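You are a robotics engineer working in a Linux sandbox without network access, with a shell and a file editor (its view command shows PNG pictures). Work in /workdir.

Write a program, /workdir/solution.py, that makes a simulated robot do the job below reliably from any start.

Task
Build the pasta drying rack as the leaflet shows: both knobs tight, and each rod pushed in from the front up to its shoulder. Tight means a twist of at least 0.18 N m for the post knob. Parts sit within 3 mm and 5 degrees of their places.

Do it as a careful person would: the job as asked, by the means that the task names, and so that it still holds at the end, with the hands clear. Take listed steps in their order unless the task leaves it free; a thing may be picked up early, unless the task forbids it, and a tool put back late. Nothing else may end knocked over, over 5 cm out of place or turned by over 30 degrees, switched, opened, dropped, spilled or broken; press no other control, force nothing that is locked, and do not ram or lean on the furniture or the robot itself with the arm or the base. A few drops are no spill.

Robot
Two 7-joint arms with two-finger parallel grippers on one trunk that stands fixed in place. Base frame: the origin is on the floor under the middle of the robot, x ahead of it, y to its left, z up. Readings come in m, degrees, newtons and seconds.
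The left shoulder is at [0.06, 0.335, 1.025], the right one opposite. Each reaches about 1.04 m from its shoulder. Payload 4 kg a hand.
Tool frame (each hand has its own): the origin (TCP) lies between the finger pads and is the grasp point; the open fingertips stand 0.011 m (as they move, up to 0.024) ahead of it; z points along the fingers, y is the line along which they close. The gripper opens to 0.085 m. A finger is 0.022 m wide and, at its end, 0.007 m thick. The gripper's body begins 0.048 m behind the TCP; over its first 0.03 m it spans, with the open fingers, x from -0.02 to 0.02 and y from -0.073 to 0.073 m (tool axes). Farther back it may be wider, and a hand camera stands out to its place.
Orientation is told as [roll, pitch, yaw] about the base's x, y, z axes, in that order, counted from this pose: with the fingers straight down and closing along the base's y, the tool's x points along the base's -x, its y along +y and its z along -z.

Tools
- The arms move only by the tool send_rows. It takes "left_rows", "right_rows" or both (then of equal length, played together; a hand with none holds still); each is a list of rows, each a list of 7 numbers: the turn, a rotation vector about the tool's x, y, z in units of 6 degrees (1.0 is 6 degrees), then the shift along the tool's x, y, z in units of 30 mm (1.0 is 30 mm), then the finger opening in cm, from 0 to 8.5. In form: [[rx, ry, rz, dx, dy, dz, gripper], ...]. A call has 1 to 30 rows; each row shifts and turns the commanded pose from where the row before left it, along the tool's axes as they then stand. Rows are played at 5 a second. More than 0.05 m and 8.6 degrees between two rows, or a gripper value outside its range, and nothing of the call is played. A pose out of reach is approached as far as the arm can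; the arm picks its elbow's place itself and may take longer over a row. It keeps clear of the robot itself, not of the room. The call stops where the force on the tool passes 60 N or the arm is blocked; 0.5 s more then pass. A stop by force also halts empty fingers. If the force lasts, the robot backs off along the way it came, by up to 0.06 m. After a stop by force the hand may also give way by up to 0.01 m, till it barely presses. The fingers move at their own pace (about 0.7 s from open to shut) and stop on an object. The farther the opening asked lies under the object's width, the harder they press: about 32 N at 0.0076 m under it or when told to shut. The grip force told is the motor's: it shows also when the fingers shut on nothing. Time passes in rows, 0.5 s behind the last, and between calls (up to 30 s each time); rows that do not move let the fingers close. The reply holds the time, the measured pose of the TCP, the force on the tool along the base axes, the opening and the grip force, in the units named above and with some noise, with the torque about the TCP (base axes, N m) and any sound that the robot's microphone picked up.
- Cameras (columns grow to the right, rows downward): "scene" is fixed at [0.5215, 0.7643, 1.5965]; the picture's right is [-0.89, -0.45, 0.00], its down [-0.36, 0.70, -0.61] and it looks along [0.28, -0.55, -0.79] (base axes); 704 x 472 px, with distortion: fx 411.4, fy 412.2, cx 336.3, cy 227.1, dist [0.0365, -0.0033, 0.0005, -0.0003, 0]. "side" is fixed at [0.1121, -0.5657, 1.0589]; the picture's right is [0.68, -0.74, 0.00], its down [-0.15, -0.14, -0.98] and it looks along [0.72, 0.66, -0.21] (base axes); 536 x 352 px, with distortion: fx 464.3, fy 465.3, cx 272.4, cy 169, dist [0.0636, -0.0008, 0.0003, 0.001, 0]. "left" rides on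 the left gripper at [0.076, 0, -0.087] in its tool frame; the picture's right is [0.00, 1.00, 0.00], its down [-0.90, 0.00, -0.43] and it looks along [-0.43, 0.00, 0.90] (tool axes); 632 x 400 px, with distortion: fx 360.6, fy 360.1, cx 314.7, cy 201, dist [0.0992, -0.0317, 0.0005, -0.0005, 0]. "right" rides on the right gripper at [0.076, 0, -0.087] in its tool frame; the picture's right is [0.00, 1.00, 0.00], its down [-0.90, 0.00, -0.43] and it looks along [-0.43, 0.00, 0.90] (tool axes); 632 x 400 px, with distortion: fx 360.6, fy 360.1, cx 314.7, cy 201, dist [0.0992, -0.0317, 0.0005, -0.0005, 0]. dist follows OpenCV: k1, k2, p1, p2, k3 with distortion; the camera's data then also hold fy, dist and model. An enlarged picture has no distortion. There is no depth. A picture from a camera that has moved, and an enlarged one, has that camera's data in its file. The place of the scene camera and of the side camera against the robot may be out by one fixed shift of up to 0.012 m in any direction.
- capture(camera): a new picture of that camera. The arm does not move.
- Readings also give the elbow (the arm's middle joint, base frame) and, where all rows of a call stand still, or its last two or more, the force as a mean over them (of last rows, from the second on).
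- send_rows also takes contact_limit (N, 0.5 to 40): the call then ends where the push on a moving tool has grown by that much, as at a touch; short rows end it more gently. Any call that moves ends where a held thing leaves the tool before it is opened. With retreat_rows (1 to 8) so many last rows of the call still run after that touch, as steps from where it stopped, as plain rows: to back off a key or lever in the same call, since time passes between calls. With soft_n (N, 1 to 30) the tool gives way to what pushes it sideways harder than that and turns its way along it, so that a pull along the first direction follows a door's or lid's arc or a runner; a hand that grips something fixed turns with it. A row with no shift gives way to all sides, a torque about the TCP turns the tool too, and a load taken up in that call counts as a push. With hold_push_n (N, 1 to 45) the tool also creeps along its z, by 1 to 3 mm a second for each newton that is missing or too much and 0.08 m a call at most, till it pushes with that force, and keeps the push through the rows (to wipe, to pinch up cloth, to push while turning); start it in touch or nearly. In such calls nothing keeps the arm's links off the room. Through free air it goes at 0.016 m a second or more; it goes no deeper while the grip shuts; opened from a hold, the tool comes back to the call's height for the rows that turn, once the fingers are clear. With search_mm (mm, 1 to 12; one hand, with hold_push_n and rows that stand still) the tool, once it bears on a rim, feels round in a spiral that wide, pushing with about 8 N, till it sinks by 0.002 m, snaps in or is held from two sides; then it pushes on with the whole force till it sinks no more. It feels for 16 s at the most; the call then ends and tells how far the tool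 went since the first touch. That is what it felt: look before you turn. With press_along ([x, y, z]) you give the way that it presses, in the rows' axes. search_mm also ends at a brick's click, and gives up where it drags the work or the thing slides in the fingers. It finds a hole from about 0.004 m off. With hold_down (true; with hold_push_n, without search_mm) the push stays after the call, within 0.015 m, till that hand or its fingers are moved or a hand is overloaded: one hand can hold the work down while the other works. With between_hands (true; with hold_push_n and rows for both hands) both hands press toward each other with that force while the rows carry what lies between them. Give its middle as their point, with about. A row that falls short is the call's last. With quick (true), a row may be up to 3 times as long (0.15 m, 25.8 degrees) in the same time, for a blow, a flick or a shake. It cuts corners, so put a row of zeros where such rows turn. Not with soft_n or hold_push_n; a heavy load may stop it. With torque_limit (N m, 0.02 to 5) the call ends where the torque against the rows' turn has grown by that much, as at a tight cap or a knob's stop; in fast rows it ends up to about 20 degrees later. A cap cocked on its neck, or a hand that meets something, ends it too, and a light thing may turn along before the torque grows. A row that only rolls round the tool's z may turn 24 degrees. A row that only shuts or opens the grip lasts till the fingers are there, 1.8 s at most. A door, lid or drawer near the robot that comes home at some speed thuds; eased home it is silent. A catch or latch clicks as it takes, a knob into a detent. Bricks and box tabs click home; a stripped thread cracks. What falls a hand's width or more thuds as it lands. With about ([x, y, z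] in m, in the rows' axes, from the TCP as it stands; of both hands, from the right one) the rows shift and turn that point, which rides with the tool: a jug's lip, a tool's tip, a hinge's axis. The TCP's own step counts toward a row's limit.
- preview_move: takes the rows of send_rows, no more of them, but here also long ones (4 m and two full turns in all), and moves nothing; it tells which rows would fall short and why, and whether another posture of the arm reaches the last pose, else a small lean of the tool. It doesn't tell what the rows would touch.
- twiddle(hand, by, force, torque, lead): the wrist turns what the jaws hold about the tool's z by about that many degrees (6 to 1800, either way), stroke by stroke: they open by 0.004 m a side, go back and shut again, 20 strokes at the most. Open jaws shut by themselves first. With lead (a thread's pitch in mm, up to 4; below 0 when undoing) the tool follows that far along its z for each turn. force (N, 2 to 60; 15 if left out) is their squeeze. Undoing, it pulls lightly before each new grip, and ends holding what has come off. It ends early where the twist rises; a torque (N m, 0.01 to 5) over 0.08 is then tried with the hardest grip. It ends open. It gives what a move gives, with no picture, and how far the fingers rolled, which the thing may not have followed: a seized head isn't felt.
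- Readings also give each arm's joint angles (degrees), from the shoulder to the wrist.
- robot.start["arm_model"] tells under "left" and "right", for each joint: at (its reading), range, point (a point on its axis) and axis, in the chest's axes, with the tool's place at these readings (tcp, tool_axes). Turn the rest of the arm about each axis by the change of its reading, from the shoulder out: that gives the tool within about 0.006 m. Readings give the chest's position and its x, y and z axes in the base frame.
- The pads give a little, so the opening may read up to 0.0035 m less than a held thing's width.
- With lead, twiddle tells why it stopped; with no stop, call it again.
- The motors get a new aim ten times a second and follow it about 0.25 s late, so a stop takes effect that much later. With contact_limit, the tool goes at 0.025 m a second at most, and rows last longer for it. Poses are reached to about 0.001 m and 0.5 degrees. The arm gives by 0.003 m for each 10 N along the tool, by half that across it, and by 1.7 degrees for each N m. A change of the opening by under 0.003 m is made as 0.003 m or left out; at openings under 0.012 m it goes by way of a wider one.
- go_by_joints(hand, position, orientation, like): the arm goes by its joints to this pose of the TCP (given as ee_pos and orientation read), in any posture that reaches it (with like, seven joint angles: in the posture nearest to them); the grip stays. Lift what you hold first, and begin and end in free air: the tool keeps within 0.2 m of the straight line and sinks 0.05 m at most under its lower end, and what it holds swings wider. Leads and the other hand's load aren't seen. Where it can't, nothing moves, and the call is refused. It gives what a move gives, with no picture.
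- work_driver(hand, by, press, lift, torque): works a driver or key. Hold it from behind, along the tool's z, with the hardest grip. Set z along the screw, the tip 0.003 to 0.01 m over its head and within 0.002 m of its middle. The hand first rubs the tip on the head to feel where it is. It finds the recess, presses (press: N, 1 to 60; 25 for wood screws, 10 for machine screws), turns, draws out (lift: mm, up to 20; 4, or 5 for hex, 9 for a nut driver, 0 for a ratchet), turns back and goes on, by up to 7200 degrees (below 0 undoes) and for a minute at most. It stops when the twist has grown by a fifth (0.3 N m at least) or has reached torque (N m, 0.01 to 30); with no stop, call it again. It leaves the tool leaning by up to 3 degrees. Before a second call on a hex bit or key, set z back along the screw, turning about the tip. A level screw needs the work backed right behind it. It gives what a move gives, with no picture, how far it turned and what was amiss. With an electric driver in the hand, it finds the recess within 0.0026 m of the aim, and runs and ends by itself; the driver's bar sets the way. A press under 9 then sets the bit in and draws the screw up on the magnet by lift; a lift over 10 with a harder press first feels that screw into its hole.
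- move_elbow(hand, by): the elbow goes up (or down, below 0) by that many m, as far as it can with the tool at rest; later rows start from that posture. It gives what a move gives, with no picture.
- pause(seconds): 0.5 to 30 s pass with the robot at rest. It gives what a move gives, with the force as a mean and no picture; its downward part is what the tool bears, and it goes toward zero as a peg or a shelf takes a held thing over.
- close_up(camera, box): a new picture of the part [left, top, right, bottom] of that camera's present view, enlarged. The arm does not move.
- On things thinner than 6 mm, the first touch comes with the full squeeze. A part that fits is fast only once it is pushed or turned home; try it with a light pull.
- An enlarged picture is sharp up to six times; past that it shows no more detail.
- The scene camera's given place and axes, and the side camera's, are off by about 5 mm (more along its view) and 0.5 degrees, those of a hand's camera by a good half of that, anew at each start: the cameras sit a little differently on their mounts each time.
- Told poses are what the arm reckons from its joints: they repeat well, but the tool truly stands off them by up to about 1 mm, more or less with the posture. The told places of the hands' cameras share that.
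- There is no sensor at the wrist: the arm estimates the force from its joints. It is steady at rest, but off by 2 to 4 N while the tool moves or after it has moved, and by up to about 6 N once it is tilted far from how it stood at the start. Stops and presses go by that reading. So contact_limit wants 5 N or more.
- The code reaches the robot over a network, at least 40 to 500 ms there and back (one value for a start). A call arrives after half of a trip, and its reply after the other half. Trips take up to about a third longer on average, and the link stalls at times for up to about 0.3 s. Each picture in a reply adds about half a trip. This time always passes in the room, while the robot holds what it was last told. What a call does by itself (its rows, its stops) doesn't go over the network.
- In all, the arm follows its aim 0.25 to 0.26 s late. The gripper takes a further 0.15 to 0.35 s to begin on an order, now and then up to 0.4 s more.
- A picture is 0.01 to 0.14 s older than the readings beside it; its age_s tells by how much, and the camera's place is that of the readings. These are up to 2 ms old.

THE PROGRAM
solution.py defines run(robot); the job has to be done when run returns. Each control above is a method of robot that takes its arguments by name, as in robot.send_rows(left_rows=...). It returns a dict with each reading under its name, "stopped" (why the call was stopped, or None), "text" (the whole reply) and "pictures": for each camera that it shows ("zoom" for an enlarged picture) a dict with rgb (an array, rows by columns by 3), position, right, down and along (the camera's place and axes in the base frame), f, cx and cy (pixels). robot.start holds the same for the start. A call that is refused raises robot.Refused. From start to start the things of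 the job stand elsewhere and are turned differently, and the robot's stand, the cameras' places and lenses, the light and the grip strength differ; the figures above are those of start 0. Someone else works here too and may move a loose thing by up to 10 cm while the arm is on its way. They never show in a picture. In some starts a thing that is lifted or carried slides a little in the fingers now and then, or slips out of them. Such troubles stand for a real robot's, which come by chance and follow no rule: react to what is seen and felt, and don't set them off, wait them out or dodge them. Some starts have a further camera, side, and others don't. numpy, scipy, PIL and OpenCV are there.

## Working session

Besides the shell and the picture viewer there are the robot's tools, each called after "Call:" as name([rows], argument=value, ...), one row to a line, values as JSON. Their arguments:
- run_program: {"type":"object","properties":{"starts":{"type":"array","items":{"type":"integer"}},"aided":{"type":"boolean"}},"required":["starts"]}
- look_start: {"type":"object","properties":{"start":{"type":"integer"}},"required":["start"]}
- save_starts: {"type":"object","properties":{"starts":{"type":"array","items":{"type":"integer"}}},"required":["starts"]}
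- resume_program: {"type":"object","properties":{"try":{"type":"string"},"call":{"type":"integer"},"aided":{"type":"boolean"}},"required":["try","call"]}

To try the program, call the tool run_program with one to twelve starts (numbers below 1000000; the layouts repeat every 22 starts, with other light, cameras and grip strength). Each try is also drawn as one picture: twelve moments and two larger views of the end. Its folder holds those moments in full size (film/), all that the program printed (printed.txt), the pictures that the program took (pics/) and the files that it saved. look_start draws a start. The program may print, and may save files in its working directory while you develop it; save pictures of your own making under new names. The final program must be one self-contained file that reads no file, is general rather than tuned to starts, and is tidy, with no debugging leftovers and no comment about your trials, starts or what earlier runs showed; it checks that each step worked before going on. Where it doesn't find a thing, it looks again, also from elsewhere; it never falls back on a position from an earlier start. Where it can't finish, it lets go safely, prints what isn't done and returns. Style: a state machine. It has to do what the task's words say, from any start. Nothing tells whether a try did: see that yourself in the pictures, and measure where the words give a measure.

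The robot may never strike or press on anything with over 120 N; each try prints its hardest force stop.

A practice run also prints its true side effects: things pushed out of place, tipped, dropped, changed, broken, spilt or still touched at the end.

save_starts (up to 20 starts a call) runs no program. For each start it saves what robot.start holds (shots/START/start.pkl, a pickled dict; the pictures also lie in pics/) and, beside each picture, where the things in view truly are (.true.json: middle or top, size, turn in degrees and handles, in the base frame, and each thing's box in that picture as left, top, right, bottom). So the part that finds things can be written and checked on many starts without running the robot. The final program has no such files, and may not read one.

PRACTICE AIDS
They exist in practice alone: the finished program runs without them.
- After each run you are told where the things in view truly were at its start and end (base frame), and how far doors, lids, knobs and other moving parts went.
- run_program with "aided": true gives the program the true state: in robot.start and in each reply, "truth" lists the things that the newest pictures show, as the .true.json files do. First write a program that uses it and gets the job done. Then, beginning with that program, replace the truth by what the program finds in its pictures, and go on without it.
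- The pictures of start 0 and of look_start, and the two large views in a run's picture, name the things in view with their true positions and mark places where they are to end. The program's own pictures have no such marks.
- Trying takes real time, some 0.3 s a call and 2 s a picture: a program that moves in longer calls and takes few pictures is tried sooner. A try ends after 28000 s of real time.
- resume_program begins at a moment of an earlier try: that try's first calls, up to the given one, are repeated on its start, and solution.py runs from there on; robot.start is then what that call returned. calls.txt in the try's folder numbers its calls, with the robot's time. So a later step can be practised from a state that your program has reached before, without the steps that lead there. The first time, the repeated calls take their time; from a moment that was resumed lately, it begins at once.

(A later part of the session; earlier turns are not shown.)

```bash
cd /workdir && cat src/g_seats.py
```

```text
# ---------------------------------------------------------------- the places of the parts

HOVER = 12 * MM                                 # gap at which a part is lined up with its place
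STAND_OFF = 42 * MM                             # gap at which it is first looked at

# How a part is off its place: still to go in, off the line, the angle, and still to go in for each lead.
Errors = namedtuple("Errors", "short aside angle leads")


class Seat:
    """The place of one part in the rack, and the way into it."""

    shape = depth = None                        # depth: how far the part goes in
    out = Z                                     # the way out, in the part's frame
    leads = np.zeros((1, 3))                    # the points of the part that go in first
    viewing = 0.22, 30                          # distance and elevation from which to watch
    tolerance = 2.5 * MM, 2.8 * MM, 4.5         # of the first three Errors

    def __init__(self, name, foot, under=(), spot=0):
        self.name, self.foot, self.under, self.spot = name, foot, under, spot * MM
        self.part, self.done, self.fast = None, False, False

    def take(self, part):
        """Notes which part, if any, is in this place. A knob is not fast till it has been tightened."""
        (part or self.part).fitted = part is not None
        self.part, self.fast = part, self.shape is not KNOB

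    def bases(self):
        """The parts that take this one."""
        return [seat.part for seat in self.under] or [self.foot]

    def place(self):
        raise NotImplementedError

    def short_of(self, home, distance):
        """The pose home, drawn out by that much."""
        return pose(distance * self.place()[:3, :3] @ self.out) @ home

    def courses(self):
        """The part's possible ways in, each a list of poses, and what speaks against each."""
        homes = self.place() @ self.shape.symmetries
        steps = np.linspace(self.depth + STAND_OFF, 0, 4)
        return np.stack([self.short_of(homes, step) for step in steps], axis=1), np.zeros(len(homes))

    def way(self, arm, tool_in_part, opening, part, **options):
        """The best way in, and away again, for an arm that holds the part like this."""
        courses, costs = self.courses()
        paths = courses @ tool_in_part
        paths = np.concatenate([paths, backed(paths[:, -1:], 20 * MM), backed(paths[:, -1:], 50 * MM)], axis=1)
        return arm.best_way(paths, hand_balls(opening), costs, but=[part], **options)

    def marks(self):
        """The points to watch while the part hovers."""
        return np.vstack([carry(self.short_of(self.place(), self.depth + gap), self.leads) for gap in (MM, HOVER)])

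    def errors(self, part):
        place = self.place()
        frame, out = part.like(place), place[:3, :3] @ self.out
        offset = frame[:3, 3] - place[:3, 3]
        angle = apart(frame, place)[1] if self.shape is BEAM else np.degrees(norm(frame[:3, 2] - place[:3, 2]))
        leads = (carry(frame, self.leads) - carry(place, self.leads)) @ out
        return Errors(offset @ out, norm(np.cross(offset, out)), angle, leads)

    def holds(self, part):
        """Whether the part is some way in."""
        short, aside, angle, _ = self.errors(part)
        return -5 * MM < short < self.depth and aside < 5 * MM and angle < 10

    def is_home(self, part):
        return self.holds(part) and np.all(np.less(self.errors(part)[:3], self.tolerance))

    def at_rest(self, part):
        """The pose of a part that is home, with what is known better than the pictures tell it."""
        return self.short_of(part.like(self.place()), -self.errors(part).short)

    def enter(self, arm, tool_at):
        """Brings the part up to the mouth of its place. tool_at gives the tool's pose that far short of home."""
        lead = carry(arm.grip, self.leads).mean(axis=0)
        arm.feel(tool_at(self.depth + 7 * MM))
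        for gap in (4, 2):
            arm.creep(tool_at(self.depth + gap * MM), lead)
        return lead


class PostSeat(Seat):
    shape, depth, leads = POST, TENON * MM, np.array([-TENON * MM * Z])

    def place(self):
        return self.foot.pose @ pose(self.spot * Y)

    def drive(self, arm, tool_at, glance):
        lead = self.enter(arm, tool_at)
        arm.creep(tool_at(0), lead)
        if self.errors(arm.load).short > self.depth - 5 * MM:
            arm.play([arm.row()] * 3, None, hold_push_n=8, search_mm=3, press_along=(-arm.tool[2, :3]).tolist())
        if self.errors(arm.load).short > self.depth / 2:
            raise Trouble("the post stands on the rim of its socket")


class BeamSeat(Seat):
    shape, depth, out, viewing = BEAM, STUD * MM, X, (0.3, 30)
    leads = np.array([(-BEAM_HEIGHT / 2, 0, z) for z in POST_SPOTS]) * MM
    ABOVE, STEP, BELOW = (BEAM_HEIGHT + np.array([3, 0, -4])) * MM

    def place(self):
        """The beam's frame has x up, y to the back and z to the left."""
        tips = np.array([carry(post.pose, (POST_HEIGHT + STUD) * MM * Z) for post in self.bases()])
        left = unit((tips[0] - tips[1]) * (1, 1, 0))
        left *= np.sign(left @ self.foot.pose[:3, 1])
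        middle = tips.mean(axis=0) - (STUD - BEAM_HEIGHT / 2) * MM * Z
        return pose(middle, np.column_stack([Z, np.cross(left, Z), left]))

    def at_rest(self, part):
        frame = super().at_rest(part)
        left = unit(frame[:3, 2] * (1, 1, 0))
        return pose(frame[:3, 3], np.column_stack([Z, np.cross(left, Z), left]))

    def drive(self, arm, tool_at, glance):
        """Each stud has a step at the end of its thread. An end that rests there is lifted and set down anew."""
        lead = self.enter(arm, tool_at)
        arm.creep(tool_at(self.ABOVE), lead)
        ends = glance().leads
        if ends.max() > self.depth - 3 * MM:
            raise Trouble("the beam is not on both studs")
        for sideways in np.diff(spiral(30, 0.45 * MM), axis=0, prepend=0):
            lifted = np.where(ends < self.STEP - MM, self.BELOW, self.ABOVE)
            self.set_ends(arm, lifted - ends)
            arm.slide(pose(sideways) @ arm.aim)
            self.set_ends(arm, self.BELOW - lifted)
            ends = glance().leads
            if ends.max() < self.STEP - MM:
                self.set_ends(arm, ends.min() - ends)
                self.set_ends(arm, np.full(2, MM - ends.min()))
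                return
        raise Trouble("the beam does not slide down the studs")

    def set_ends(self, arm, rises):
        place = self.place()
        tilt = np.degrees((rises[0] - rises[1]) / np.ptp(self.leads[:, 2]))
        arm.slide(pose(rises.mean() * Z) @ turn(place[:3, 1], tilt, arm.load.middle) @ arm.aim,
                  pace=2 * MM, degrees=0.5, contact_limit=8)


class KnobSeat(Seat):
    shape, depth, viewing = KNOB, (STUD - BEAM_HEIGHT) * MM, (0.2, 18)
    ARCS = (120, 90, 60, 40)                    # degrees of one stroke
    BORE = 3.5 * MM                             # the knob drops this far over the stud before its thread begins

    def place(self):
        return self.bases()[0].pose @ pose((BEAM_HEIGHT / 2 * MM, 0, self.spot)) @ turn(Y, 90)

    def courses(self):
        """Down onto the stud, and then through one clockwise stroke."""
        starts = self.short_of(self.place(), self.depth / 2) @ self.shape.symmetries
        courses = [np.stack([pose(50 * MM * Z) @ starts] + [starts @ turn(Z, -a) for a in np.linspace(0, arc, 7)], 1)
                   for arc in self.ARCS]
        return np.concatenate(courses), np.repeat(150 / np.array(self.ARCS), len(starts))

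    def drive(self, arm, tool_at, glance):
        lead = self.enter(arm, tool_at)
        arm.creep(tool_at(self.depth - self.BORE - 1.2 * MM), lead)
        short, aside, angle, _ = glance()
        if short > self.depth - 1.2 * MM or aside > 3 * MM or angle > 9:
            raise Trouble("the knob is not over the stud")


class RodSeat(Seat):
    shape, depth, out, leads, viewing = ROD, ROD_THIN * MM, -Z, np.array([ROD_THIN * MM * Z]), (0.24, 35)
    tolerance = 1.6 * MM, 4 * MM, 7

    def place(self):
        return self.bases()[0].pose @ pose((0, -BEAM_WIDTH / 2 * MM, self.spot)) @ turn(X, -90)

    def marks(self):
        return carry(self.place(), np.outer((-2, -12, -70), Z) * MM)

    def drive(self, arm, tool_at, glance):
        """The rack tips under less force than the arm can feel, so the pictures must show the rod going in."""
        lead = self.enter(arm, tool_at)
        for short in (self.depth - 18 * MM, self.depth - 50 * MM, 30 * MM):
            if not arm.creep(tool_at(short), lead):
                raise Trouble("the rod has met something")
            seen = glance().short
            if seen > short + 8 * MM:
                raise Trouble("the rod does not go into its hole")
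        self.push(arm, max(seen - short, 0))

    def push(self, arm, extra=0.0):
        """Pushes the held rod a little beyond home, which the rack's play allows, and lets the rack come upright."""
        home = self.short_of(arm.aim, -self.errors(arm.load).short)
        arm.feel(self.short_of(home, -3.5 * MM - extra), limit=7)
        if self.errors(arm.load).short < -MM:
            arm.slide(self.short_of(home, -MM))


def seats_of(foot):
    """The places in the leaflet's order. Of two posts or knobs, the farther one comes first."""
    spots = sorted(POST_SPOTS, key=lambda spot: -carry(foot.pose, spot * MM * Y)[:2] @ (1, -0.7))
    sides = ["left" if spot > 0 else "right" for spot in spots]
    posts = [PostSeat(f"{side} post", foot, spot=spot) for side, spot in zip(sides, spots)]
    beam = BeamSeat("beam", foot, posts)
    knobs = [KnobSeat(f"{side} knob", foot, [beam], spot) for side, spot in zip(sides, spots)]
    return posts + [beam] + knobs + [RodSeat(f"rod {k + 1}", foot, [beam], z) for k, z in enumerate(ROD_SPOTS)]
```

```bash
cd /workdir && cat src/f_motion.py
```

```text
# ---------------------------------------------------------------- moving

FINGERS_DOWN = np.diag([-1.0, 1.0, -1.0])
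STEEPEST = 0.07                                 # go_by_joints lets the fingers point no more upward than this

# What a travelling arm keeps clear of: things, the trunk, the other arm, the table's edge with a load, and tilting.
MARGINS = np.array([20, 20, 25, 10, 0]) * MM

# One of several tool paths that were offered to an arm, with its postures along it.
Way = namedtuple("Way", "cost index path postures")


def gap_between(balls, others):
    """For each set of balls, the least gap to the other balls."""
    (centres, radii), (other_centres, other_radii) = balls, others
    other_centres = other_centres.reshape(-1, 3)
    squares = dot(centres, centres)[..., None] + dot(other_centres, other_centres) - 2 * centres @ other_centres.T
    gaps = np.sqrt(np.maximum(squares, 0)) - np.resize(other_radii, len(other_centres))
    return (gaps.min(axis=-1) - radii).min(axis=-1)


def backed(tool, distance):
    return tool @ pose(-distance * Z)


class Arm:
    """One arm with its gripper and camera. Both arms share the dict of readings."""

    def __init__(self, name, robot, readings, table):
        self.name, self.robot, self.readings, self.table = name, robot, readings, table
        chest = pose(readings["chest position"], np.transpose(readings["chest axes"]))
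        self.linkage = Linkage(readings["arm_model"][name], chest)
        self.other = None
        self.aim, self.opening = self.tool, min(self.gap, WIDE_OPEN)     # as last commanded
        self.strength = 0.0                                              # of the hardest grip so far, in N
        self.load = self.grip = None                                     # the held part, and its pose in the tool
        self.mount, self.table_tint = np.zeros(6), np.zeros(3)           # of the camera
        self.whim, self.chance = 0.0, np.random.default_rng(0)           # to do things another way after troubles
        self.parking = leaning(self.linkage.shoulder + (0.44, 0.14 * self.linkage.side, 0.09), 0, 15)

    @property
    def tool(self):
        axes = Rotation.from_euler("xyz", self.readings[self.name + "_orientation"], degrees=True).as_matrix()
        return pose(self.readings[self.name + "_ee_pos"], axes @ FINGERS_DOWN)

    @property
    def posture(self):
        return np.array(self.readings[self.name + "_joint angles"], float)

    @property
    def gap(self):
        return self.readings[self.name + "_finger_gap"]

    def body(self, opening=None):
        """The balls of the hand and its load in the tool frame."""
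        balls = hand_balls(self.gap if opening is None else opening)
        if self.load:
            load = self.load.shape.balls
            balls = np.vstack([balls, np.c_[carry(self.grip, load[:, :3]), load[:, 3]]])
        return balls

    def play_of_load(self):
        """How the load may be out: it can slide and swing between the pads, but hardly against them."""
        axes, lever = self.tool[:3, :3], self.load.pose[:3, 3] - carry(self.tool, PAD)
        shifts, turns = axes * (5, 1.2, 5) * MM, axes * np.radians([0.6, 2.5, 0.6])
        return np.block([[shifts, np.cross(turns.T, lever).T], [0 * shifts, turns]])

    def balls(self, body=None):
        """The balls of the arm as it stands."""
        centres, radii = self.linkage.balls(self.posture, self.body() if body is None else body)
        return centres[0] + (self.tool - self.linkage.forward(self.posture)[0])[:3, 3], radii

    # -- single calls

    def call(self, control, **arguments):
        try:
            reply = getattr(self.robot, control)(**arguments)
        except self.robot.Refused as refusal:
            raise NoWay(f"{control} was refused: {refusal}") from None
        self.readings.update(reply)
        for arm in (self, self.other):
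            if arm.load and arm.gap < 4 * MM:
                lost, arm.load, arm.aim = arm.load, None, arm.tool
                self.table.parts.remove(lost)
                raise Trouble(f"the {lost.shape.name} has slipped out of the {arm.name} hand")
            if arm.load:
                arm.load.pose = arm.tool @ arm.grip
        return reply

    def play(self, rows, end, **guards):
        """Sends rows that lead to the pose end. Tells whether the tool got there."""
        for first in range(0, len(rows), 30):
            reply = self.call("send_rows", **{self.name + "_rows": rows[first:first + 30]}, **guards)
            if reply["stopped"] or "out of reach" in reply["text"] or "search_mm" in guards:
                self.aim = self.tool
                return False
        self.aim = end
        return True

    def row(self, step=np.eye(4)):
        degrees = Rotation.from_matrix(step[:3, :3]).as_rotvec(degrees=True)
        return np.r_[degrees / 6, step[:3, 3] / 0.03, self.opening * 100].tolist()

    def slide(self, *targets, pace=20 * MM, degrees=7.6, **guards):
        """Moves the tool in straight lines, at most pace and degrees to a row."""
        rows, last = [], self.aim
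        for target in targets:
            start, (distance, angle) = last, apart(target, last)
            count = int(max(distance / pace, angle / degrees)) + 1
            for share in np.arange(1, count + 1) / count:
                following = moved(start, share * difference(target, start))
                rows.append(self.row(inv(last) @ following))
                last = following
        return self.play(rows, last, **guards)

    def feel(self, target, limit=8):
        """Moves slowly, and stops at a touch."""
        return self.slide(target, pace=5 * MM, contact_limit=limit)

    def creep(self, target, point):
        """Like feel, but makes up for how far a point of the tool frame lags behind its aim."""
        return self.feel(pose(carry(self.aim, point) - carry(self.tool, point)) @ target)

    def fingers(self, opening):
        if opening != self.opening:
            self.opening = opening
            self.play([self.row()], self.aim)
            self.strength = max(self.strength, self.readings[self.name + "_grasp_force"])

    def twist(self, point):
        """The torque on the resting tool about the vertical through a point."""
        lever = self.tool[:3, 3] - point
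        return (self.readings[self.name + "_torque"] + np.cross(lever, self.readings[self.name + "_ft_force"]))[2]

    def hold(self, part):
        self.load, self.grip = part, inv(self.tool) @ part.pose

    def let_go(self, opening):
        self.load = None
        self.fingers(opening)

    def picture(self):
        arms = [arm.balls(hand_balls(arm.gap)) for arm in (self, self.other)]
        picture = self.call("capture", camera=self.name)["pictures"][self.name]
        return View(picture, self, [np.concatenate(column) for column in zip(*arms)])

    # -- planning

    def gaps(self, balls, but, avoid):
        """For each set of the arm's balls, the gaps to things, to the trunk and to the balls to avoid."""
        centres, radii = balls
        trunk = (centres[:, :-5, 0] - radii[:-5]).min(axis=1) - self.linkage.shoulder[0]
        return np.c_[self.table.clearance(centres, radii, but), trunk,
                     gap_between(balls, avoid) if avoid else np.ones(len(trunk))]

    def ways(self, paths, body, costs=0.0, but=(), margins=(1.5 * MM, 10 * MM, 6 * MM), avoid=None, near=None):
        """Yields the tool paths that the arm can follow without touching anything, first those easy and near."""
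        paths = np.asarray(paths)
        lowest = (paths[..., 2, :3] @ body[:, :3].T + paths[..., 2, 3:] - body[:, 3]).min(axis=-1)
        span = norm(paths[..., :3, 3] - self.linkage.lengths[2] * paths[..., :3, 2] - self.linkage.shoulder, axis=-1)
        hopeful = np.flatnonzero(np.all((lowest > self.table.height) & (paths[..., 2, 2] < STEEPEST)
                                        & (span < self.linkage.lengths[:2].sum()), axis=1))
        postures, strain = self.linkage.follow(paths[hopeful])
        strain += (costs + self.chance.uniform(0, self.whim, len(paths)))[hopeful, None]
        if near is not None:
            strain += np.abs(postures[:, 0] - near).max(axis=-1) / 250
        for k in np.argsort(strain.min(axis=1)):
            for s in np.argsort(strain[k])[[0, 4]]:
                if np.isfinite(strain[k, s]):
                    if np.all(self.gaps(self.linkage.balls(postures[k, :, s], body), but, avoid) > margins[:3]):
                        yield Way(strain[k, s], hopeful[k], paths[hopeful[k]], postures[k, :, s])
                        break

    def best_way(self, *arguments, **options):
        return next(self.ways(*arguments, **options), None)

    def easiest(self, tool, near):
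        """The posture for a tool pose that is easiest and not far from another one, or None."""
        postures = self.linkage.postures(tool)
        costs = self.linkage.strain(postures) + np.abs(postures - near).max(axis=-1) / 400
        return postures[costs.argmin()] if np.isfinite(costs.min()) else None

    def room(self, postures, offsets=0.0):
        """For each posture the gaps that MARGINS are meant for. A knob is to be carried about upright."""
        centres, radii = self.linkage.balls(postures, self.body())
        tools = self.linkage.forward(postures)[0]
        inside, upright = np.ones(len(tools)), 3 * STEEPEST - tools[:, 2, 2]
        if self.load:
            inside = self.table.read(self.table.inside, tools @ self.grip @ np.r_[self.load.shape.middle, 1])
            if self.load.shape is KNOB:
                upright = np.minimum(upright, (tools @ self.grip)[:, 2, 2] - 0.25)
        return np.c_[self.gaps((centres + offsets, radii), [self.load], self.other.balls()), inside, upright]

    def can_stand(self, tool):
        posture = self.easiest(tool, self.posture)
        return posture is not None and np.all(self.room([posture]) > MARGINS)

    def waypoints(self, start, goal):
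        """Postures that a route may go through: above its ends and its middle, and some at random."""
        nodes = [self.easiest(self.parking, start)]
        for end in (start, goal, (start + goal) / 2):
            tool = self.linkage.forward(end)[0]
            nodes += [self.easiest(pose((ahead, 0, up)) @ tool, end)
                      for ahead in (0, -0.09, 0.06) for up in (0.06, 0.16, 0.3)]
            nodes += [end - (0, up, 0, 0, 0, 0, 0) for up in (10, 20, 32)]
        nodes += list(np.linspace(start, goal, 30) + self.chance.normal((0, -15, 0, 0, 0, 0, 0), 20, (30, 7)))
        return np.array([node for node in nodes if node is not None and np.isfinite(self.linkage.strain(node))])

    def route(self, goal):
        """Postures through which the arm gets to the goal posture, clear of everything; None if there are none."""
        start = self.posture
        slack = (self.tool - self.linkage.forward(start)[0])[:3, 3]
        ends = np.r_[self.room([start], slack), self.room([goal])]
        nodes = np.vstack([start, goal, *self.waypoints(start, goal)])
        margins = np.tile(MARGINS, (len(nodes), 1))
        margins[:2] = np.minimum(MARGINS, ends - np.array([3, 3, 3, 40, 30]) * MM)
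        margins[:, 3:] = margins[:, 3:].min(axis=0)
        nodes = nodes[np.r_[True, True, np.all(self.room(nodes) >= margins, axis=1)[2:]]]
        queue, reached = [(0.0, 0.0, [0])] if ends[1, :3].min() > 0 else [], set()
        while queue:
            _, length, chain = heapq.heappop(queue)
            if chain[-1] in reached:
                continue
            if len(chain) > 1:
                a, b = chain[-2:]
                shares = np.linspace(0, 1, int(np.abs(nodes[b] - nodes[a]).max() / 2.5) + 3)[:, None]
                gaps = self.room(nodes[a] + shares * (nodes[b] - nodes[a]), ((1 - shares) * slack * (a == 0))[:, None])
                if np.any(gaps < margins[a] + shares * (margins[b] - margins[a])):
                    continue
            if chain[-1] == 1:
                return [nodes[k] for k in chain]
            reached.add(chain[-1])
            for k in set(range(len(nodes))) - reached:
                longer = length + norm(nodes[k] - nodes[chain[-1]]) + 20 + self.chance.uniform(0, 100 * self.whim)
                heapq.heappush(queue, (longer + norm(nodes[k] - goal), longer, chain + [k]))
        return None

    def legs(self, start, end):
        """The ends of the legs of a move by the joints, each so short that the tool strays little."""
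        line = np.linspace(start, end, 9)
        points = self.linkage.forward(line)[0][:, :3, 3]
        stray = norm(points - np.linspace(points[0], points[-1], 9), axis=1).max()
        if stray < 0.1 and points[:, 2].min() > points[[0, -1], 2].min() - 0.02:
            return [end]
        return self.legs(start, line[4]) + self.legs(line[4], end)

    # -- whole moves

    def travel(self, tool, insist=True, posture=None):
        """Goes to a tool pose by the joints, round what is in the way. If it insists, an idle arm has to make room."""
        posture = self.easiest(tool, self.posture) if posture is None else posture
        if posture is None:
            raise NoWay(f"the {self.name} arm does not reach that far")
        route = self.route(posture)
        if route is None:
            if insist and not self.other.load:
                self.other.park(insist=False)
            route = self.route(posture) or self.route(posture)
        if route is None:
            raise NoWay(f"the {self.name} arm finds no free way")
        legs = [leg for start, end in zip(route, route[1:]) for leg in self.legs(start, end)]
        for leg in legs:
            target = self.linkage.forward(leg)[0]
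            axes = target[:3, :3] @ FINGERS_DOWN
            yaw, pitch = np.arctan2(axes[1, 0], axes[0, 0]), np.arctan2(-axes[2, 0], norm(axes[:2, 0]))
            rolled = (rotations(2, yaw) @ rotations(1, pitch)).T @ axes
            reply = self.call("go_by_joints", hand=self.name, position=target[:3, 3].tolist(), like=leg.tolist(),
                              orientation=np.degrees([np.arctan2(rolled[2, 1], rolled[1, 1]), pitch, yaw]).tolist())
            self.aim = self.tool
            if reply["stopped"]:
                raise Trouble(f"the {self.name} arm was stopped on its way: {reply['stopped']}")

    def back_off(self):
        """Draws an empty hand back from whatever it is close to."""
        if not self.load and self.room([self.posture])[0, :3].min() < 12 * MM:
            self.feel(backed(self.aim, 40 * MM))

    def park(self, insist=True):
        if apart(self.tool, self.parking)[0] > 0.01:
            self.travel(self.parking, insist)

    def begin(self, way):
        """Goes to the start of a way, after the other arm, if idle, has made room for all of it."""
        if not self.other.load and gap_between(self.sweep(way), self.other.balls()).min() < 40 * MM:
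            self.other.park()
        self.travel(way.path[0], posture=way.postures[0])

    def sweep(self, way):
        """The room that the arm needs for a way. The more the tool turns, the more the elbow wanders."""
        postures = self.linkage.postures(way.path)[:, :len(Linkage.SWIVELS):2]
        wander = np.array([[20 + 0.8 * apart(tool, way.path[0])[1]] for tool in way.path])
        likely = np.abs(postures - way.postures[:, None])[..., 2] < wander
        centres, radii = self.linkage.balls(way.postures, self.body())
        links, link_radii = self.linkage.balls(postures[likely], np.zeros((0, 4)))
        return (np.vstack([*centres, *links])[None],
                np.r_[np.tile(radii, len(centres)), np.tile(link_radii, len(links))])

    def look_at(self, points, subjects, distance, elevation, count=1, avoid=None, unlike=()):
        """Pictures, from different sides, in which nothing but the subjects hides the points."""
        points = np.atleast_2d(points)
        grid = np.array(list(itertools.product(range(-135, 136, 15), (14, 23, 35, 50, 65, 80, 95), (1, 1.3, 1.7),
                                               (0, -50, 50))))
        cameras = np.tile(np.eye(4), (len(grid), 1, 1))
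        angles = grid[:, [0, 1, 3]] + (0, 90, -90)
        cameras[:, :3, :3] = Rotation.from_euler("ZYZ", angles, degrees=True).as_matrix()
        sights = cameras[:, :3, 2]
        cameras[:, :3, 3] = points.mean(axis=0) - distance * grid[:, 2:3] * (sights - 0.12 * cameras[:, :3, 1])
        local = (points - cameras[:, None, :3, 3]) @ cameras[:, :3, :3]
        framed = np.all(np.abs(local[..., :2] / local[..., 2:] + (0, 0.14)) < (0.72, 0.33), axis=(1, 2))
        costs = ((grid[:, 1] - elevation) / 30) ** 2 + 2 * (grid[:, 2] - 1) + np.abs(grid[:, 3]) / 200 + 3 * ~framed
        blockers = [part for part in self.table.parts if part not in subjects]
        centres, radii = self.other.balls(hand_balls(self.other.gap))
        views = list(unlike)
        for _ in range(count):
            alike = sum(5 * np.clip(sights @ view.pose[:3, 2], 0, 1) ** 4 for view in views)
            for way in self.ways((cameras @ inv(CAMERA))[:, None], hand_balls(WIDE_OPEN), costs + alike,
                                 margins=MARGINS, avoid=avoid or self.other.balls(), near=self.posture):
                eye = cameras[way.index, :3, 3]
                rays = np.linspace(points, eye, 30)[3:].reshape(1, -1, 3), np.zeros(1)
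                if gap_between(rays, (centres, radii))[0] > 6 * MM and in_sight(eye, points, blockers).mean() > 0.6:
                    try:
                        self.travel(way.path[0], posture=way.postures[0])
                    except NoWay:
                        continue
                    self.fingers(WIDE_OPEN)
                    views.append(self.picture())
                    break
        return views[len(unlike):]
```

```bash
cd /workdir && cat src/c_shapes.py src/e_table.py
```

```text
# ---------------------------------------------------------------- the parts (sizes in mm)

class Solid:
    """A convex piece of a part: a cross-section drawn along z, scaled at each level."""

    def __init__(self, colour, section, levels, centre=(0, 0), bevel=0.0):
        rings = np.array([np.c_[section * scale + centre, np.full(len(section), z)] for z, scale in levels]) * MM
        following = np.roll(rings, -1, axis=1)
        sides = unit(np.cross(following[:-1] - rings[:-1], rings[1:] - rings[:-1]))
        cap = np.broadcast_to(Z, sides[:1].shape)
        faces = np.concatenate([-cap, sides, cap])
        edges = np.concatenate([np.stack(group, axis=2).reshape(-1, 4, 3) for group in (
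            (rings, following, faces[:-1], faces[1:]), (rings[:-1], rings[1:], sides, np.roll(sides, 1, axis=1)))])
        counts = np.ceil(norm(edges[:, 1] - edges[:, 0], axis=1) / (4 * MM)).astype(int)
        shares = np.concatenate([(np.arange(n) + 0.5) / n for n in counts])[:, None]
        edges = np.repeat(edges, counts, axis=0)
        self.colour, self.bevel, self.corners = colour, bevel * MM, rings.reshape(-1, 3)
        self.edge_points = edges[:, 0] + shares * (edges[:, 1] - edges[:, 0])
        self.edge_ways, self.edge_faces = unit(edges[:, 1] - edges[:, 0]), edges[:, 2:]
        self.normals = np.vstack([sides.reshape(-1, 3), Z, -Z])
        self.offsets = (self.normals @ self.corners.T).max(axis=1)
        self.half = np.ptp(self.corners, axis=0) / 2
        self.middle = self.corners.min(axis=0) + self.half
        self.roundness = self.half[0] if len(section) > 4 else 0.0

    def outline(self, eye):
        """Points of the outline seen from eye, with its direction and its outward normal there.

        A flat face shows no colour of its own at a glancing angle, so its far edge is left out.
        """
        sight = unit(self.edge_points - eye)
        facing = -dot(self.edge_faces, sight[:, None])
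        on = np.prod(facing, axis=1) < 0
        if not self.roundness:
            on &= (facing.max(axis=1) > 0.24) | (facing.max(axis=1) < 0.015)
        corner = self.edge_faces[on].sum(axis=1)
        outward = unit(np.cross(self.edge_ways[on], sight[on]))
        outward *= np.sign(dot(outward, corner))[:, None]
        return self.edge_points[on] + self.bevel * (outward - corner), self.edge_ways[on], outward

    def entry(self, eye, points):
        """Where the rays from eye enter the solid, as a share of the way to the points; infinite for a miss."""
        result = np.full(len(points), np.inf)
        rays = points - eye
        close = norm(np.cross(unit(rays), self.middle - eye), axis=1) < norm(self.half)
        rates = rays[close] @ self.normals.T + 1e-12
        shares = (self.offsets - self.normals @ eye) / rates
        first, last = np.where(rates < 0, shares, 0).max(axis=1), np.where(rates > 0, shares, np.inf).min(axis=1)
        result[close] = np.where(first < last, first, np.inf)
        return result


class Hole:
    """The rim of a round or square hole in a face."""

    colour = "hole"

    def __init__(self, middle, face, size, square=False):
        across = np.roll(face, 1)
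        angles = (np.arange(16) // 4 * 4 if square else np.arange(16))[:, None] * np.pi / 8
        self.face = face
        self.outward = np.cos(angles) * across + np.sin(angles) * np.cross(face, across)
        self.ways = np.cross(face, self.outward)
        along = (np.arange(16) % 4 - 1.5)[:, None] * 0.4 * square
        self.points = (middle + size / 2 * (self.outward + along * self.ways)) * MM

    def outline(self, eye):
        on = unit(eye - self.points) @ self.face > 0.4
        return self.points[on], self.ways[on], self.outward[on]


def block(colour, x, y, low, high, **more):
    return Solid(colour, np.array([(x, y), (-x, y), (-x, -y), (x, -y)]) / 2, [(low, 1), (high, 1)], **more)


def turned(colour, *levels):
    """A round solid from pairs of z and diameter."""
    angles = np.arange(24) * np.pi / 12
    return Solid(colour, np.c_[np.cos(angles), np.sin(angles)] / 2, levels)


# tool is the tool's pose in the part's frame; a grasp that is not final only serves to move the part.
Grasp = namedtuple("Grasp", "tool width opening cost final")


def grasp_across(width, gape, at, slant, bite, cost=0.0, spin=0, flipped=False, final=True):
    """A grasp across a part's z axis. The fingers slant toward +z and reach bite beyond the axis."""
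    depth = fingertip(width * MM) - (bite - 11 * abs(np.sin(np.radians(slant)))) / np.cos(np.radians(slant)) * MM
    tool = turn(Z, spin) @ pose(at * MM * Z) @ turn(Y, slant - 90) @ pose(-depth * Z) @ turn(Z, 180 * flipped)
    return Grasp(tool, width * MM, (width + gape) * MM, cost, final)


class Shape:
    """A kind of part. Its stances are the poses in which it can lie on a level top."""

    def __init__(self, name, count, solids, stances, symmetries, holes=(), grasps=()):
        self.name, self.count, self.solids, self.holes, self.grasps = name, count, solids, list(holes), grasps
        self.symmetries = np.array(symmetries)
        self.corners = np.vstack([solid.corners for solid in solids])
        self.middle = (self.corners.min(axis=0) + self.corners.max(axis=0)) / 2
        self.stances = []
        for stance in stances:
            stance = stance @ pose(-self.middle)
            self.stances.append(pose(-carry(stance, self.corners)[:, 2].min() * Z) @ stance)
        self.balls = np.array([np.r_[solid.middle + share * (solid.half[2] - solid.half[0] / 2) * Z, solid.half[0]]
                               for solid in solids for share in np.linspace(-1, 1, int(solid.half[2] / 0.01) + 2)])

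    def lies(self):
        """The poses that are hard to tell apart from above."""
        return [turn(Z, heading) @ stance for stance in self.stances
                for heading in (range(0, 360, 30) if self is KNOB and abs(stance[2, 2]) < 0.5
                                else (0, 180) if self is POST else (0,))]


def spins(count):
    return [turn(Z, 360 * k / count) for k in range(count)]


UPRIGHT = np.eye(4)
LYING = turn(Y, 90) @ turn(Z, 180)
POST_SPOTS = (140, -140)
ROD_SPOTS = (100, 60, 20, -20, -60, -100)
TENON, POST_HEIGHT, STUD, BEAM_HEIGHT, BEAM_WIDTH, KNOB_HEAD, ROD_THIN, ROD_THICK = 22, 190, 39, 28, 30, 25.5, 135, 95
THREAD_LEAD = 1.25 * MM
TIGHT = 0.18 + 0.04                             # N m, with a margin for the reading

FOOT = Shape("foot", 1, [block("marble", 120, 340, -30, 0)], [UPRIGHT], spins(2),
             holes=[Hole(y * Y, Z, 17, square=True) for y in POST_SPOTS])
REST = Shape("rod rest", 1,
             [block("walnut", 140, 210, 0, 10)] + [block("walnut", 12, 210, 10, 25, centre=(x, 0)) for x in (60, -60)],
             [UPRIGHT], spins(2))
POST = Shape("post", 2,
             [block("beech", 24, 24, 0, POST_HEIGHT, bevel=0.8), block("beech", 16, 16, -TENON, 0),
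              turned("steel", (POST_HEIGHT, 8), (POST_HEIGHT + STUD, 8))],
             [LYING], spins(4),
             grasps=[grasp_across(24, gape, at, slant, 9, abs(at - 105) / 100 + abs(slant + 20) / 50 + 4 / gape)
                     for gape in (16, 8) for at in (75, 105, 135) for slant in (-35, -20, -10, 0, 25)])
BEAM = Shape("beam", 1, [block("oak", BEAM_HEIGHT, BEAM_WIDTH, -160, 160)],
             [LYING, LYING @ turn(Z, 90)], [UPRIGHT] + [turn(axis, 180) for axis in (X, Y, Z)],
             holes=[Hole(s * BEAM_HEIGHT / 2 * X + z * Z, s * X, 9.4) for s in (1, -1) for z in POST_SPOTS]
             + [Hole(s * BEAM_WIDTH / 2 * Y + z * Z, s * Y, 10.4) for s in (1, -1) for z in ROD_SPOTS],
             grasps=[grasp_across(width, 16, at, slant, 11, abs(at) / 50 + abs(slant) / 100, spin)
                     for width, spin in ((BEAM_WIDTH, 0), (BEAM_HEIGHT, 90))
                     for at in (0, -55, 55) for slant in (-45, -25, 0, 25, 45)])
KNOB = Shape("knob", 2,
             [turned("red", (15.7, 21.7), (21, 30), (30, 30), (35, 17)), turned("red", (0, 21.7), (15.7, 21.7))],
             [UPRIGHT, turn(X, 180), LYING], spins(24),
             grasps=[grasp_across(29.3, gape, KNOB_HEAD, slant, bite, abs(slant + 35) / 50 + 4 / gape + 8 / bite)
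                     for gape in (18, 9) for slant in (-60, -45, -35, -27, 0) for bite in (19, 12)]
             + [grasp_across(29.3, gape, KNOB_HEAD, slant, bite, 4 - slant / 50 + 4 / gape, final=False)
                for gape in (18, 9) for slant, bite in ((80, 11.7), (60, 10.3))])
ROD = Shape("rod", 6,
            [turned("beech", (0, 10), (ROD_THIN - 10, 10), (ROD_THIN, 6)), turned("beech", (-70, 14), (0, 14)),
             turned("green", (-ROD_THICK, 14), (-70, 14))],
            [LYING], spins(24),
            grasps=[grasp_across(14, gape, at, slant, bite, abs(at + 22) / 80 + abs(slant - 15) / 60 + 3 / gape
                                 + 4 / bite + flipped / 4, flipped=flipped)
                    for gape in (13, 7) for at in (-22, -70) for slant in (-20, 0, 20, 40) for bite in (10, 5)
                    for flipped in (False, True)]
            + [grasp_across(10, 9, at, slant, 5, 2 + at / 100, flipped=flipped, final=False)
               for at in (20, 50, 80, 110) for slant in (-20, 0, 20) for flipped in (False, True)])
SHAPES = (FOOT, REST, BEAM, POST, KNOB, ROD)


class Part:
    """One thing of the job, and where it is believed to be."""

    def __init__(self, shape, frame):
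        self.shape, self.pose = shape, frame
        self.fitted = False

    @property
    def middle(self):
        return carry(self.pose, self.shape.middle)

    def like(self, other):
        """Of the poses that look the same as the present one, that nearest to another pose."""
        return min(self.pose @ self.shape.symmetries, key=lambda frame: norm(frame - other))

    def distance(self, points):
        """How far points are from the part; 0 or less inside it."""
        local = carry(inv(self.pose), points)
        result = np.inf
        for solid in self.shape.solids:
            beyond = np.abs(local - solid.middle) - solid.half
            sideways = norm(np.maximum(beyond[..., :2] + solid.roundness, 0), axis=-1) - solid.roundness
            result = np.minimum(result, np.hypot(np.maximum(sideways, 0), np.maximum(beyond[..., 2], 0)))
        return result
# ---------------------------------------------------------------- what is on the table

SEEN = 0.55                                     # share of an outline that has to be borne out to find a part
STILL_SEEN = 0.42                               # and to confirm one
LYING_LEEWAY = leeway(4, 1.5, 0.5, 2)
FOUND_LEEWAY = leeway(4, 6, 2, 2)
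FRESH_LEEWAY = leeway(2.5, 2.5, 1.2, 1.5)
FITTED_LEEWAY = {FOOT: leeway(2, 0.4, 0.08, 0.5), POST: leeway(1.5, 0.4, 0.5, 1), BEAM: leeway(2.5, 0.4, 0.15, 0.5),
                 KNOB: leeway(2, 2, 0.5, 1), ROD: leeway(2.5, 1, 1, 1)}


class Table:
    """The table top, the parts on it, and where other things stand."""

    def __init__(self, height):
        self.height, self.parts = height, []
        self.inside = self.room = None          # charts of the distance to the edge and to other things

    def every(self, shape, fitted=None):
        return [part for part in self.parts if part.shape is shape and fitted in (None, part.fitted)]

    def standing(self):
        return [part for part in self.parts if part.fitted]

    def loose(self):
        return [part for part in self.parts if not part.fitted and part.shape is not FOOT]

    def find_top(self, views):
        """The table top's rough height, from the wooden parts on it, and its outline."""
        self.height = Chart(views, cell=8 * MM).sharpest("beech", np.arange(0.6, 0.92, 0.01)) - 18 * MM
        chart = Chart(views)
        (blue,), _ = chart.mean(["table"], self.height)
        labels, count = ndimage.label(ndimage.binary_opening(blue > 0.5, iterations=3))
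        if not count:
            raise Trouble("the table top is not in view")
        cells = np.argwhere(labels.T == np.bincount(labels[labels > 0]).argmax()).astype(np.int32)
        top = cv2.fillConvexPoly(np.zeros(blue.shape, np.uint8), cv2.convexHull(cells), 1)
        self.inside = (ndimage.distance_transform_edt(top) - ndimage.distance_transform_edt(1 - top)) * chart.cell

    def find_room(self, views):
        """Whatever hides the table top in every view and is no part is taken for a tall thing."""
        chart = Chart(views)
        free = np.any([blue > 0.3 for (blue,), _ in chart.layers(["table"], self.height)], axis=0)
        points = np.dstack([chart.grid, np.full(free.shape, self.height + 10 * MM)])
        for part in self.parts:
            free |= part.distance(points) < 15 * MM
        free[:np.argwhere(self.inside > 20 * MM)[:, 0].min()] = True
        self.room = ndimage.distance_transform_edt(~ndimage.binary_opening(~free, np.ones((21, 21)))) * chart.cell

    @staticmethod
    def read(chart, points):
        cells = ((points[..., :2] - Chart.CORNER) / Chart.EXTENT * chart.shape).astype(int)
        return chart[tuple(np.moveaxis(np.clip(cells, 0, np.array(chart.shape) - 1), -1, 0))]

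    def clearance(self, centres, radii, but=()):
        """For each set of balls, the least gap to the table top, the parts and the tall things."""
        gaps = centres[..., 2] - self.height
        if self.room is not None:
            gaps = np.minimum(gaps, self.read(self.room, centres))
        low, high = centres.reshape(-1, 3).min(axis=0) - 0.1, centres.reshape(-1, 3).max(axis=0) + 0.1
        for part in self.parts:
            corners = carry(part.pose, part.shape.corners)
            if part not in but and np.all(corners.max(axis=0) > low) and np.all(corners.min(axis=0) < high):
                gaps = np.minimum(gaps, part.distance(centres))
        return (gaps - radii).min(axis=-1)

    def missing(self):
        return [shape for shape in SHAPES if len(self.every(shape)) < shape.count]

    def adopt(self, views, shape, frames):
        """Adds missing parts of that shape, where the views bear out one of the poses."""
        found = [fitted_alone(views, shape, frame, FOUND_LEEWAY, self.standing()) for frame in frames]
        for support, frame in sorted(found, key=lambda pair: -pair[0]):
            if support > (STILL_SEEN if shape is REST else SEEN) and shape in self.missing() and not self.taken(Part(shape, frame)):
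                self.parts.append(Part(shape, frame))

    def find_missing(self, views, raised=(0,)):
        """Looks for the missing parts on the table top, or that many mm above it; for rods first on their rest."""
        chart = Chart(views, self.standing())
        for shape in self.missing():
            for lift in (17,) * (shape is ROD) + raised:
                if shape in self.missing():
                    spots = chart.guesses(shape, self.height + lift * MM, self.inside > -10 * MM, shape.count + 3)
                    self.adopt(views, shape, [spot @ lie for spot in spots for lie in shape.lies()])

    def settle(self, part):
        """A part that seems to lie just above the top, or in it, lies on it."""
        lowest = carry(part.pose, part.shape.corners)[:, 2].min() - self.height
        stance = min((stance @ symmetry for stance in part.shape.stances for symmetry in part.shape.symmetries),
                     key=lambda frame: norm(frame[2, :3] - part.pose[2, :3]))
        rise = self.height + carry(stance, part.shape.middle)[2] - part.middle[2]
        if rise > -3 * MM and lowest < 3 * MM:
            part.pose = pose(rise * Z) @ part.pose

    def refresh(self, views, parts):
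        """Brings loose parts up to date with the views. Returns those that are not seen where they were."""
        before = {part: part.pose for part in parts}
        support = fit(views, {part: LYING_LEEWAY for part in parts}, self.parts)
        for part in parts:
            self.settle(part)
            if support[part] < SEEN:
                part.pose = before[part]
        return [part for part in parts if support[part] < STILL_SEEN]

    def measure(self, views, parts, play=None):
        """Brings parts of the rack up to date if the views show the first, which may have more play, and another."""
        before = {part: part.pose for part in parts}
        leeways = {part: FITTED_LEEWAY[part.shape] for part in parts}
        if play is not None:
            leeways[parts[0]] = play
        first, *others = fit(views, leeways, self.parts).values()
        seen = min(first, max(others)) >= STILL_SEEN
        if not seen:
            for part in parts:
                part.pose = before[part]
        return seen

    def move_rack(self, foot):
        """If the foot has been found anew, the old one takes its place, with all that stands on it."""
        (found,) = self.every(FOOT)
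        shift = found.like(foot.pose) @ inv(foot.pose)
        self.parts[self.parts.index(found)] = foot
        for part in self.parts:
            if part.fitted or part is foot:
                part.pose = shift @ part.pose

    def taken(self, part):
        """Whether a known part is already where this one would be."""
        line = carry(part.pose, part.shape.balls[:, :3])
        for other in self.parts:
            if REST not in (part.shape, other.shape):
                levelled = line + np.clip(other.middle[2] - line[:, 2:], -12 * MM, 12 * MM) * Z
                if np.mean(other.distance(levelled) < 3 * MM) > 0.35:
                    return True
        return False

    def calibrate(self, views):
        """Measures the cameras' mounts and the table top's height on the parts."""
        for _ in range(2):
            fit(views, {part: FOUND_LEEWAY for part in self.parts}, self.parts, mounts=True)
        self.height = carry(self.every(FOOT)[0].pose, FOOT.corners)[:4, 2].mean()
```

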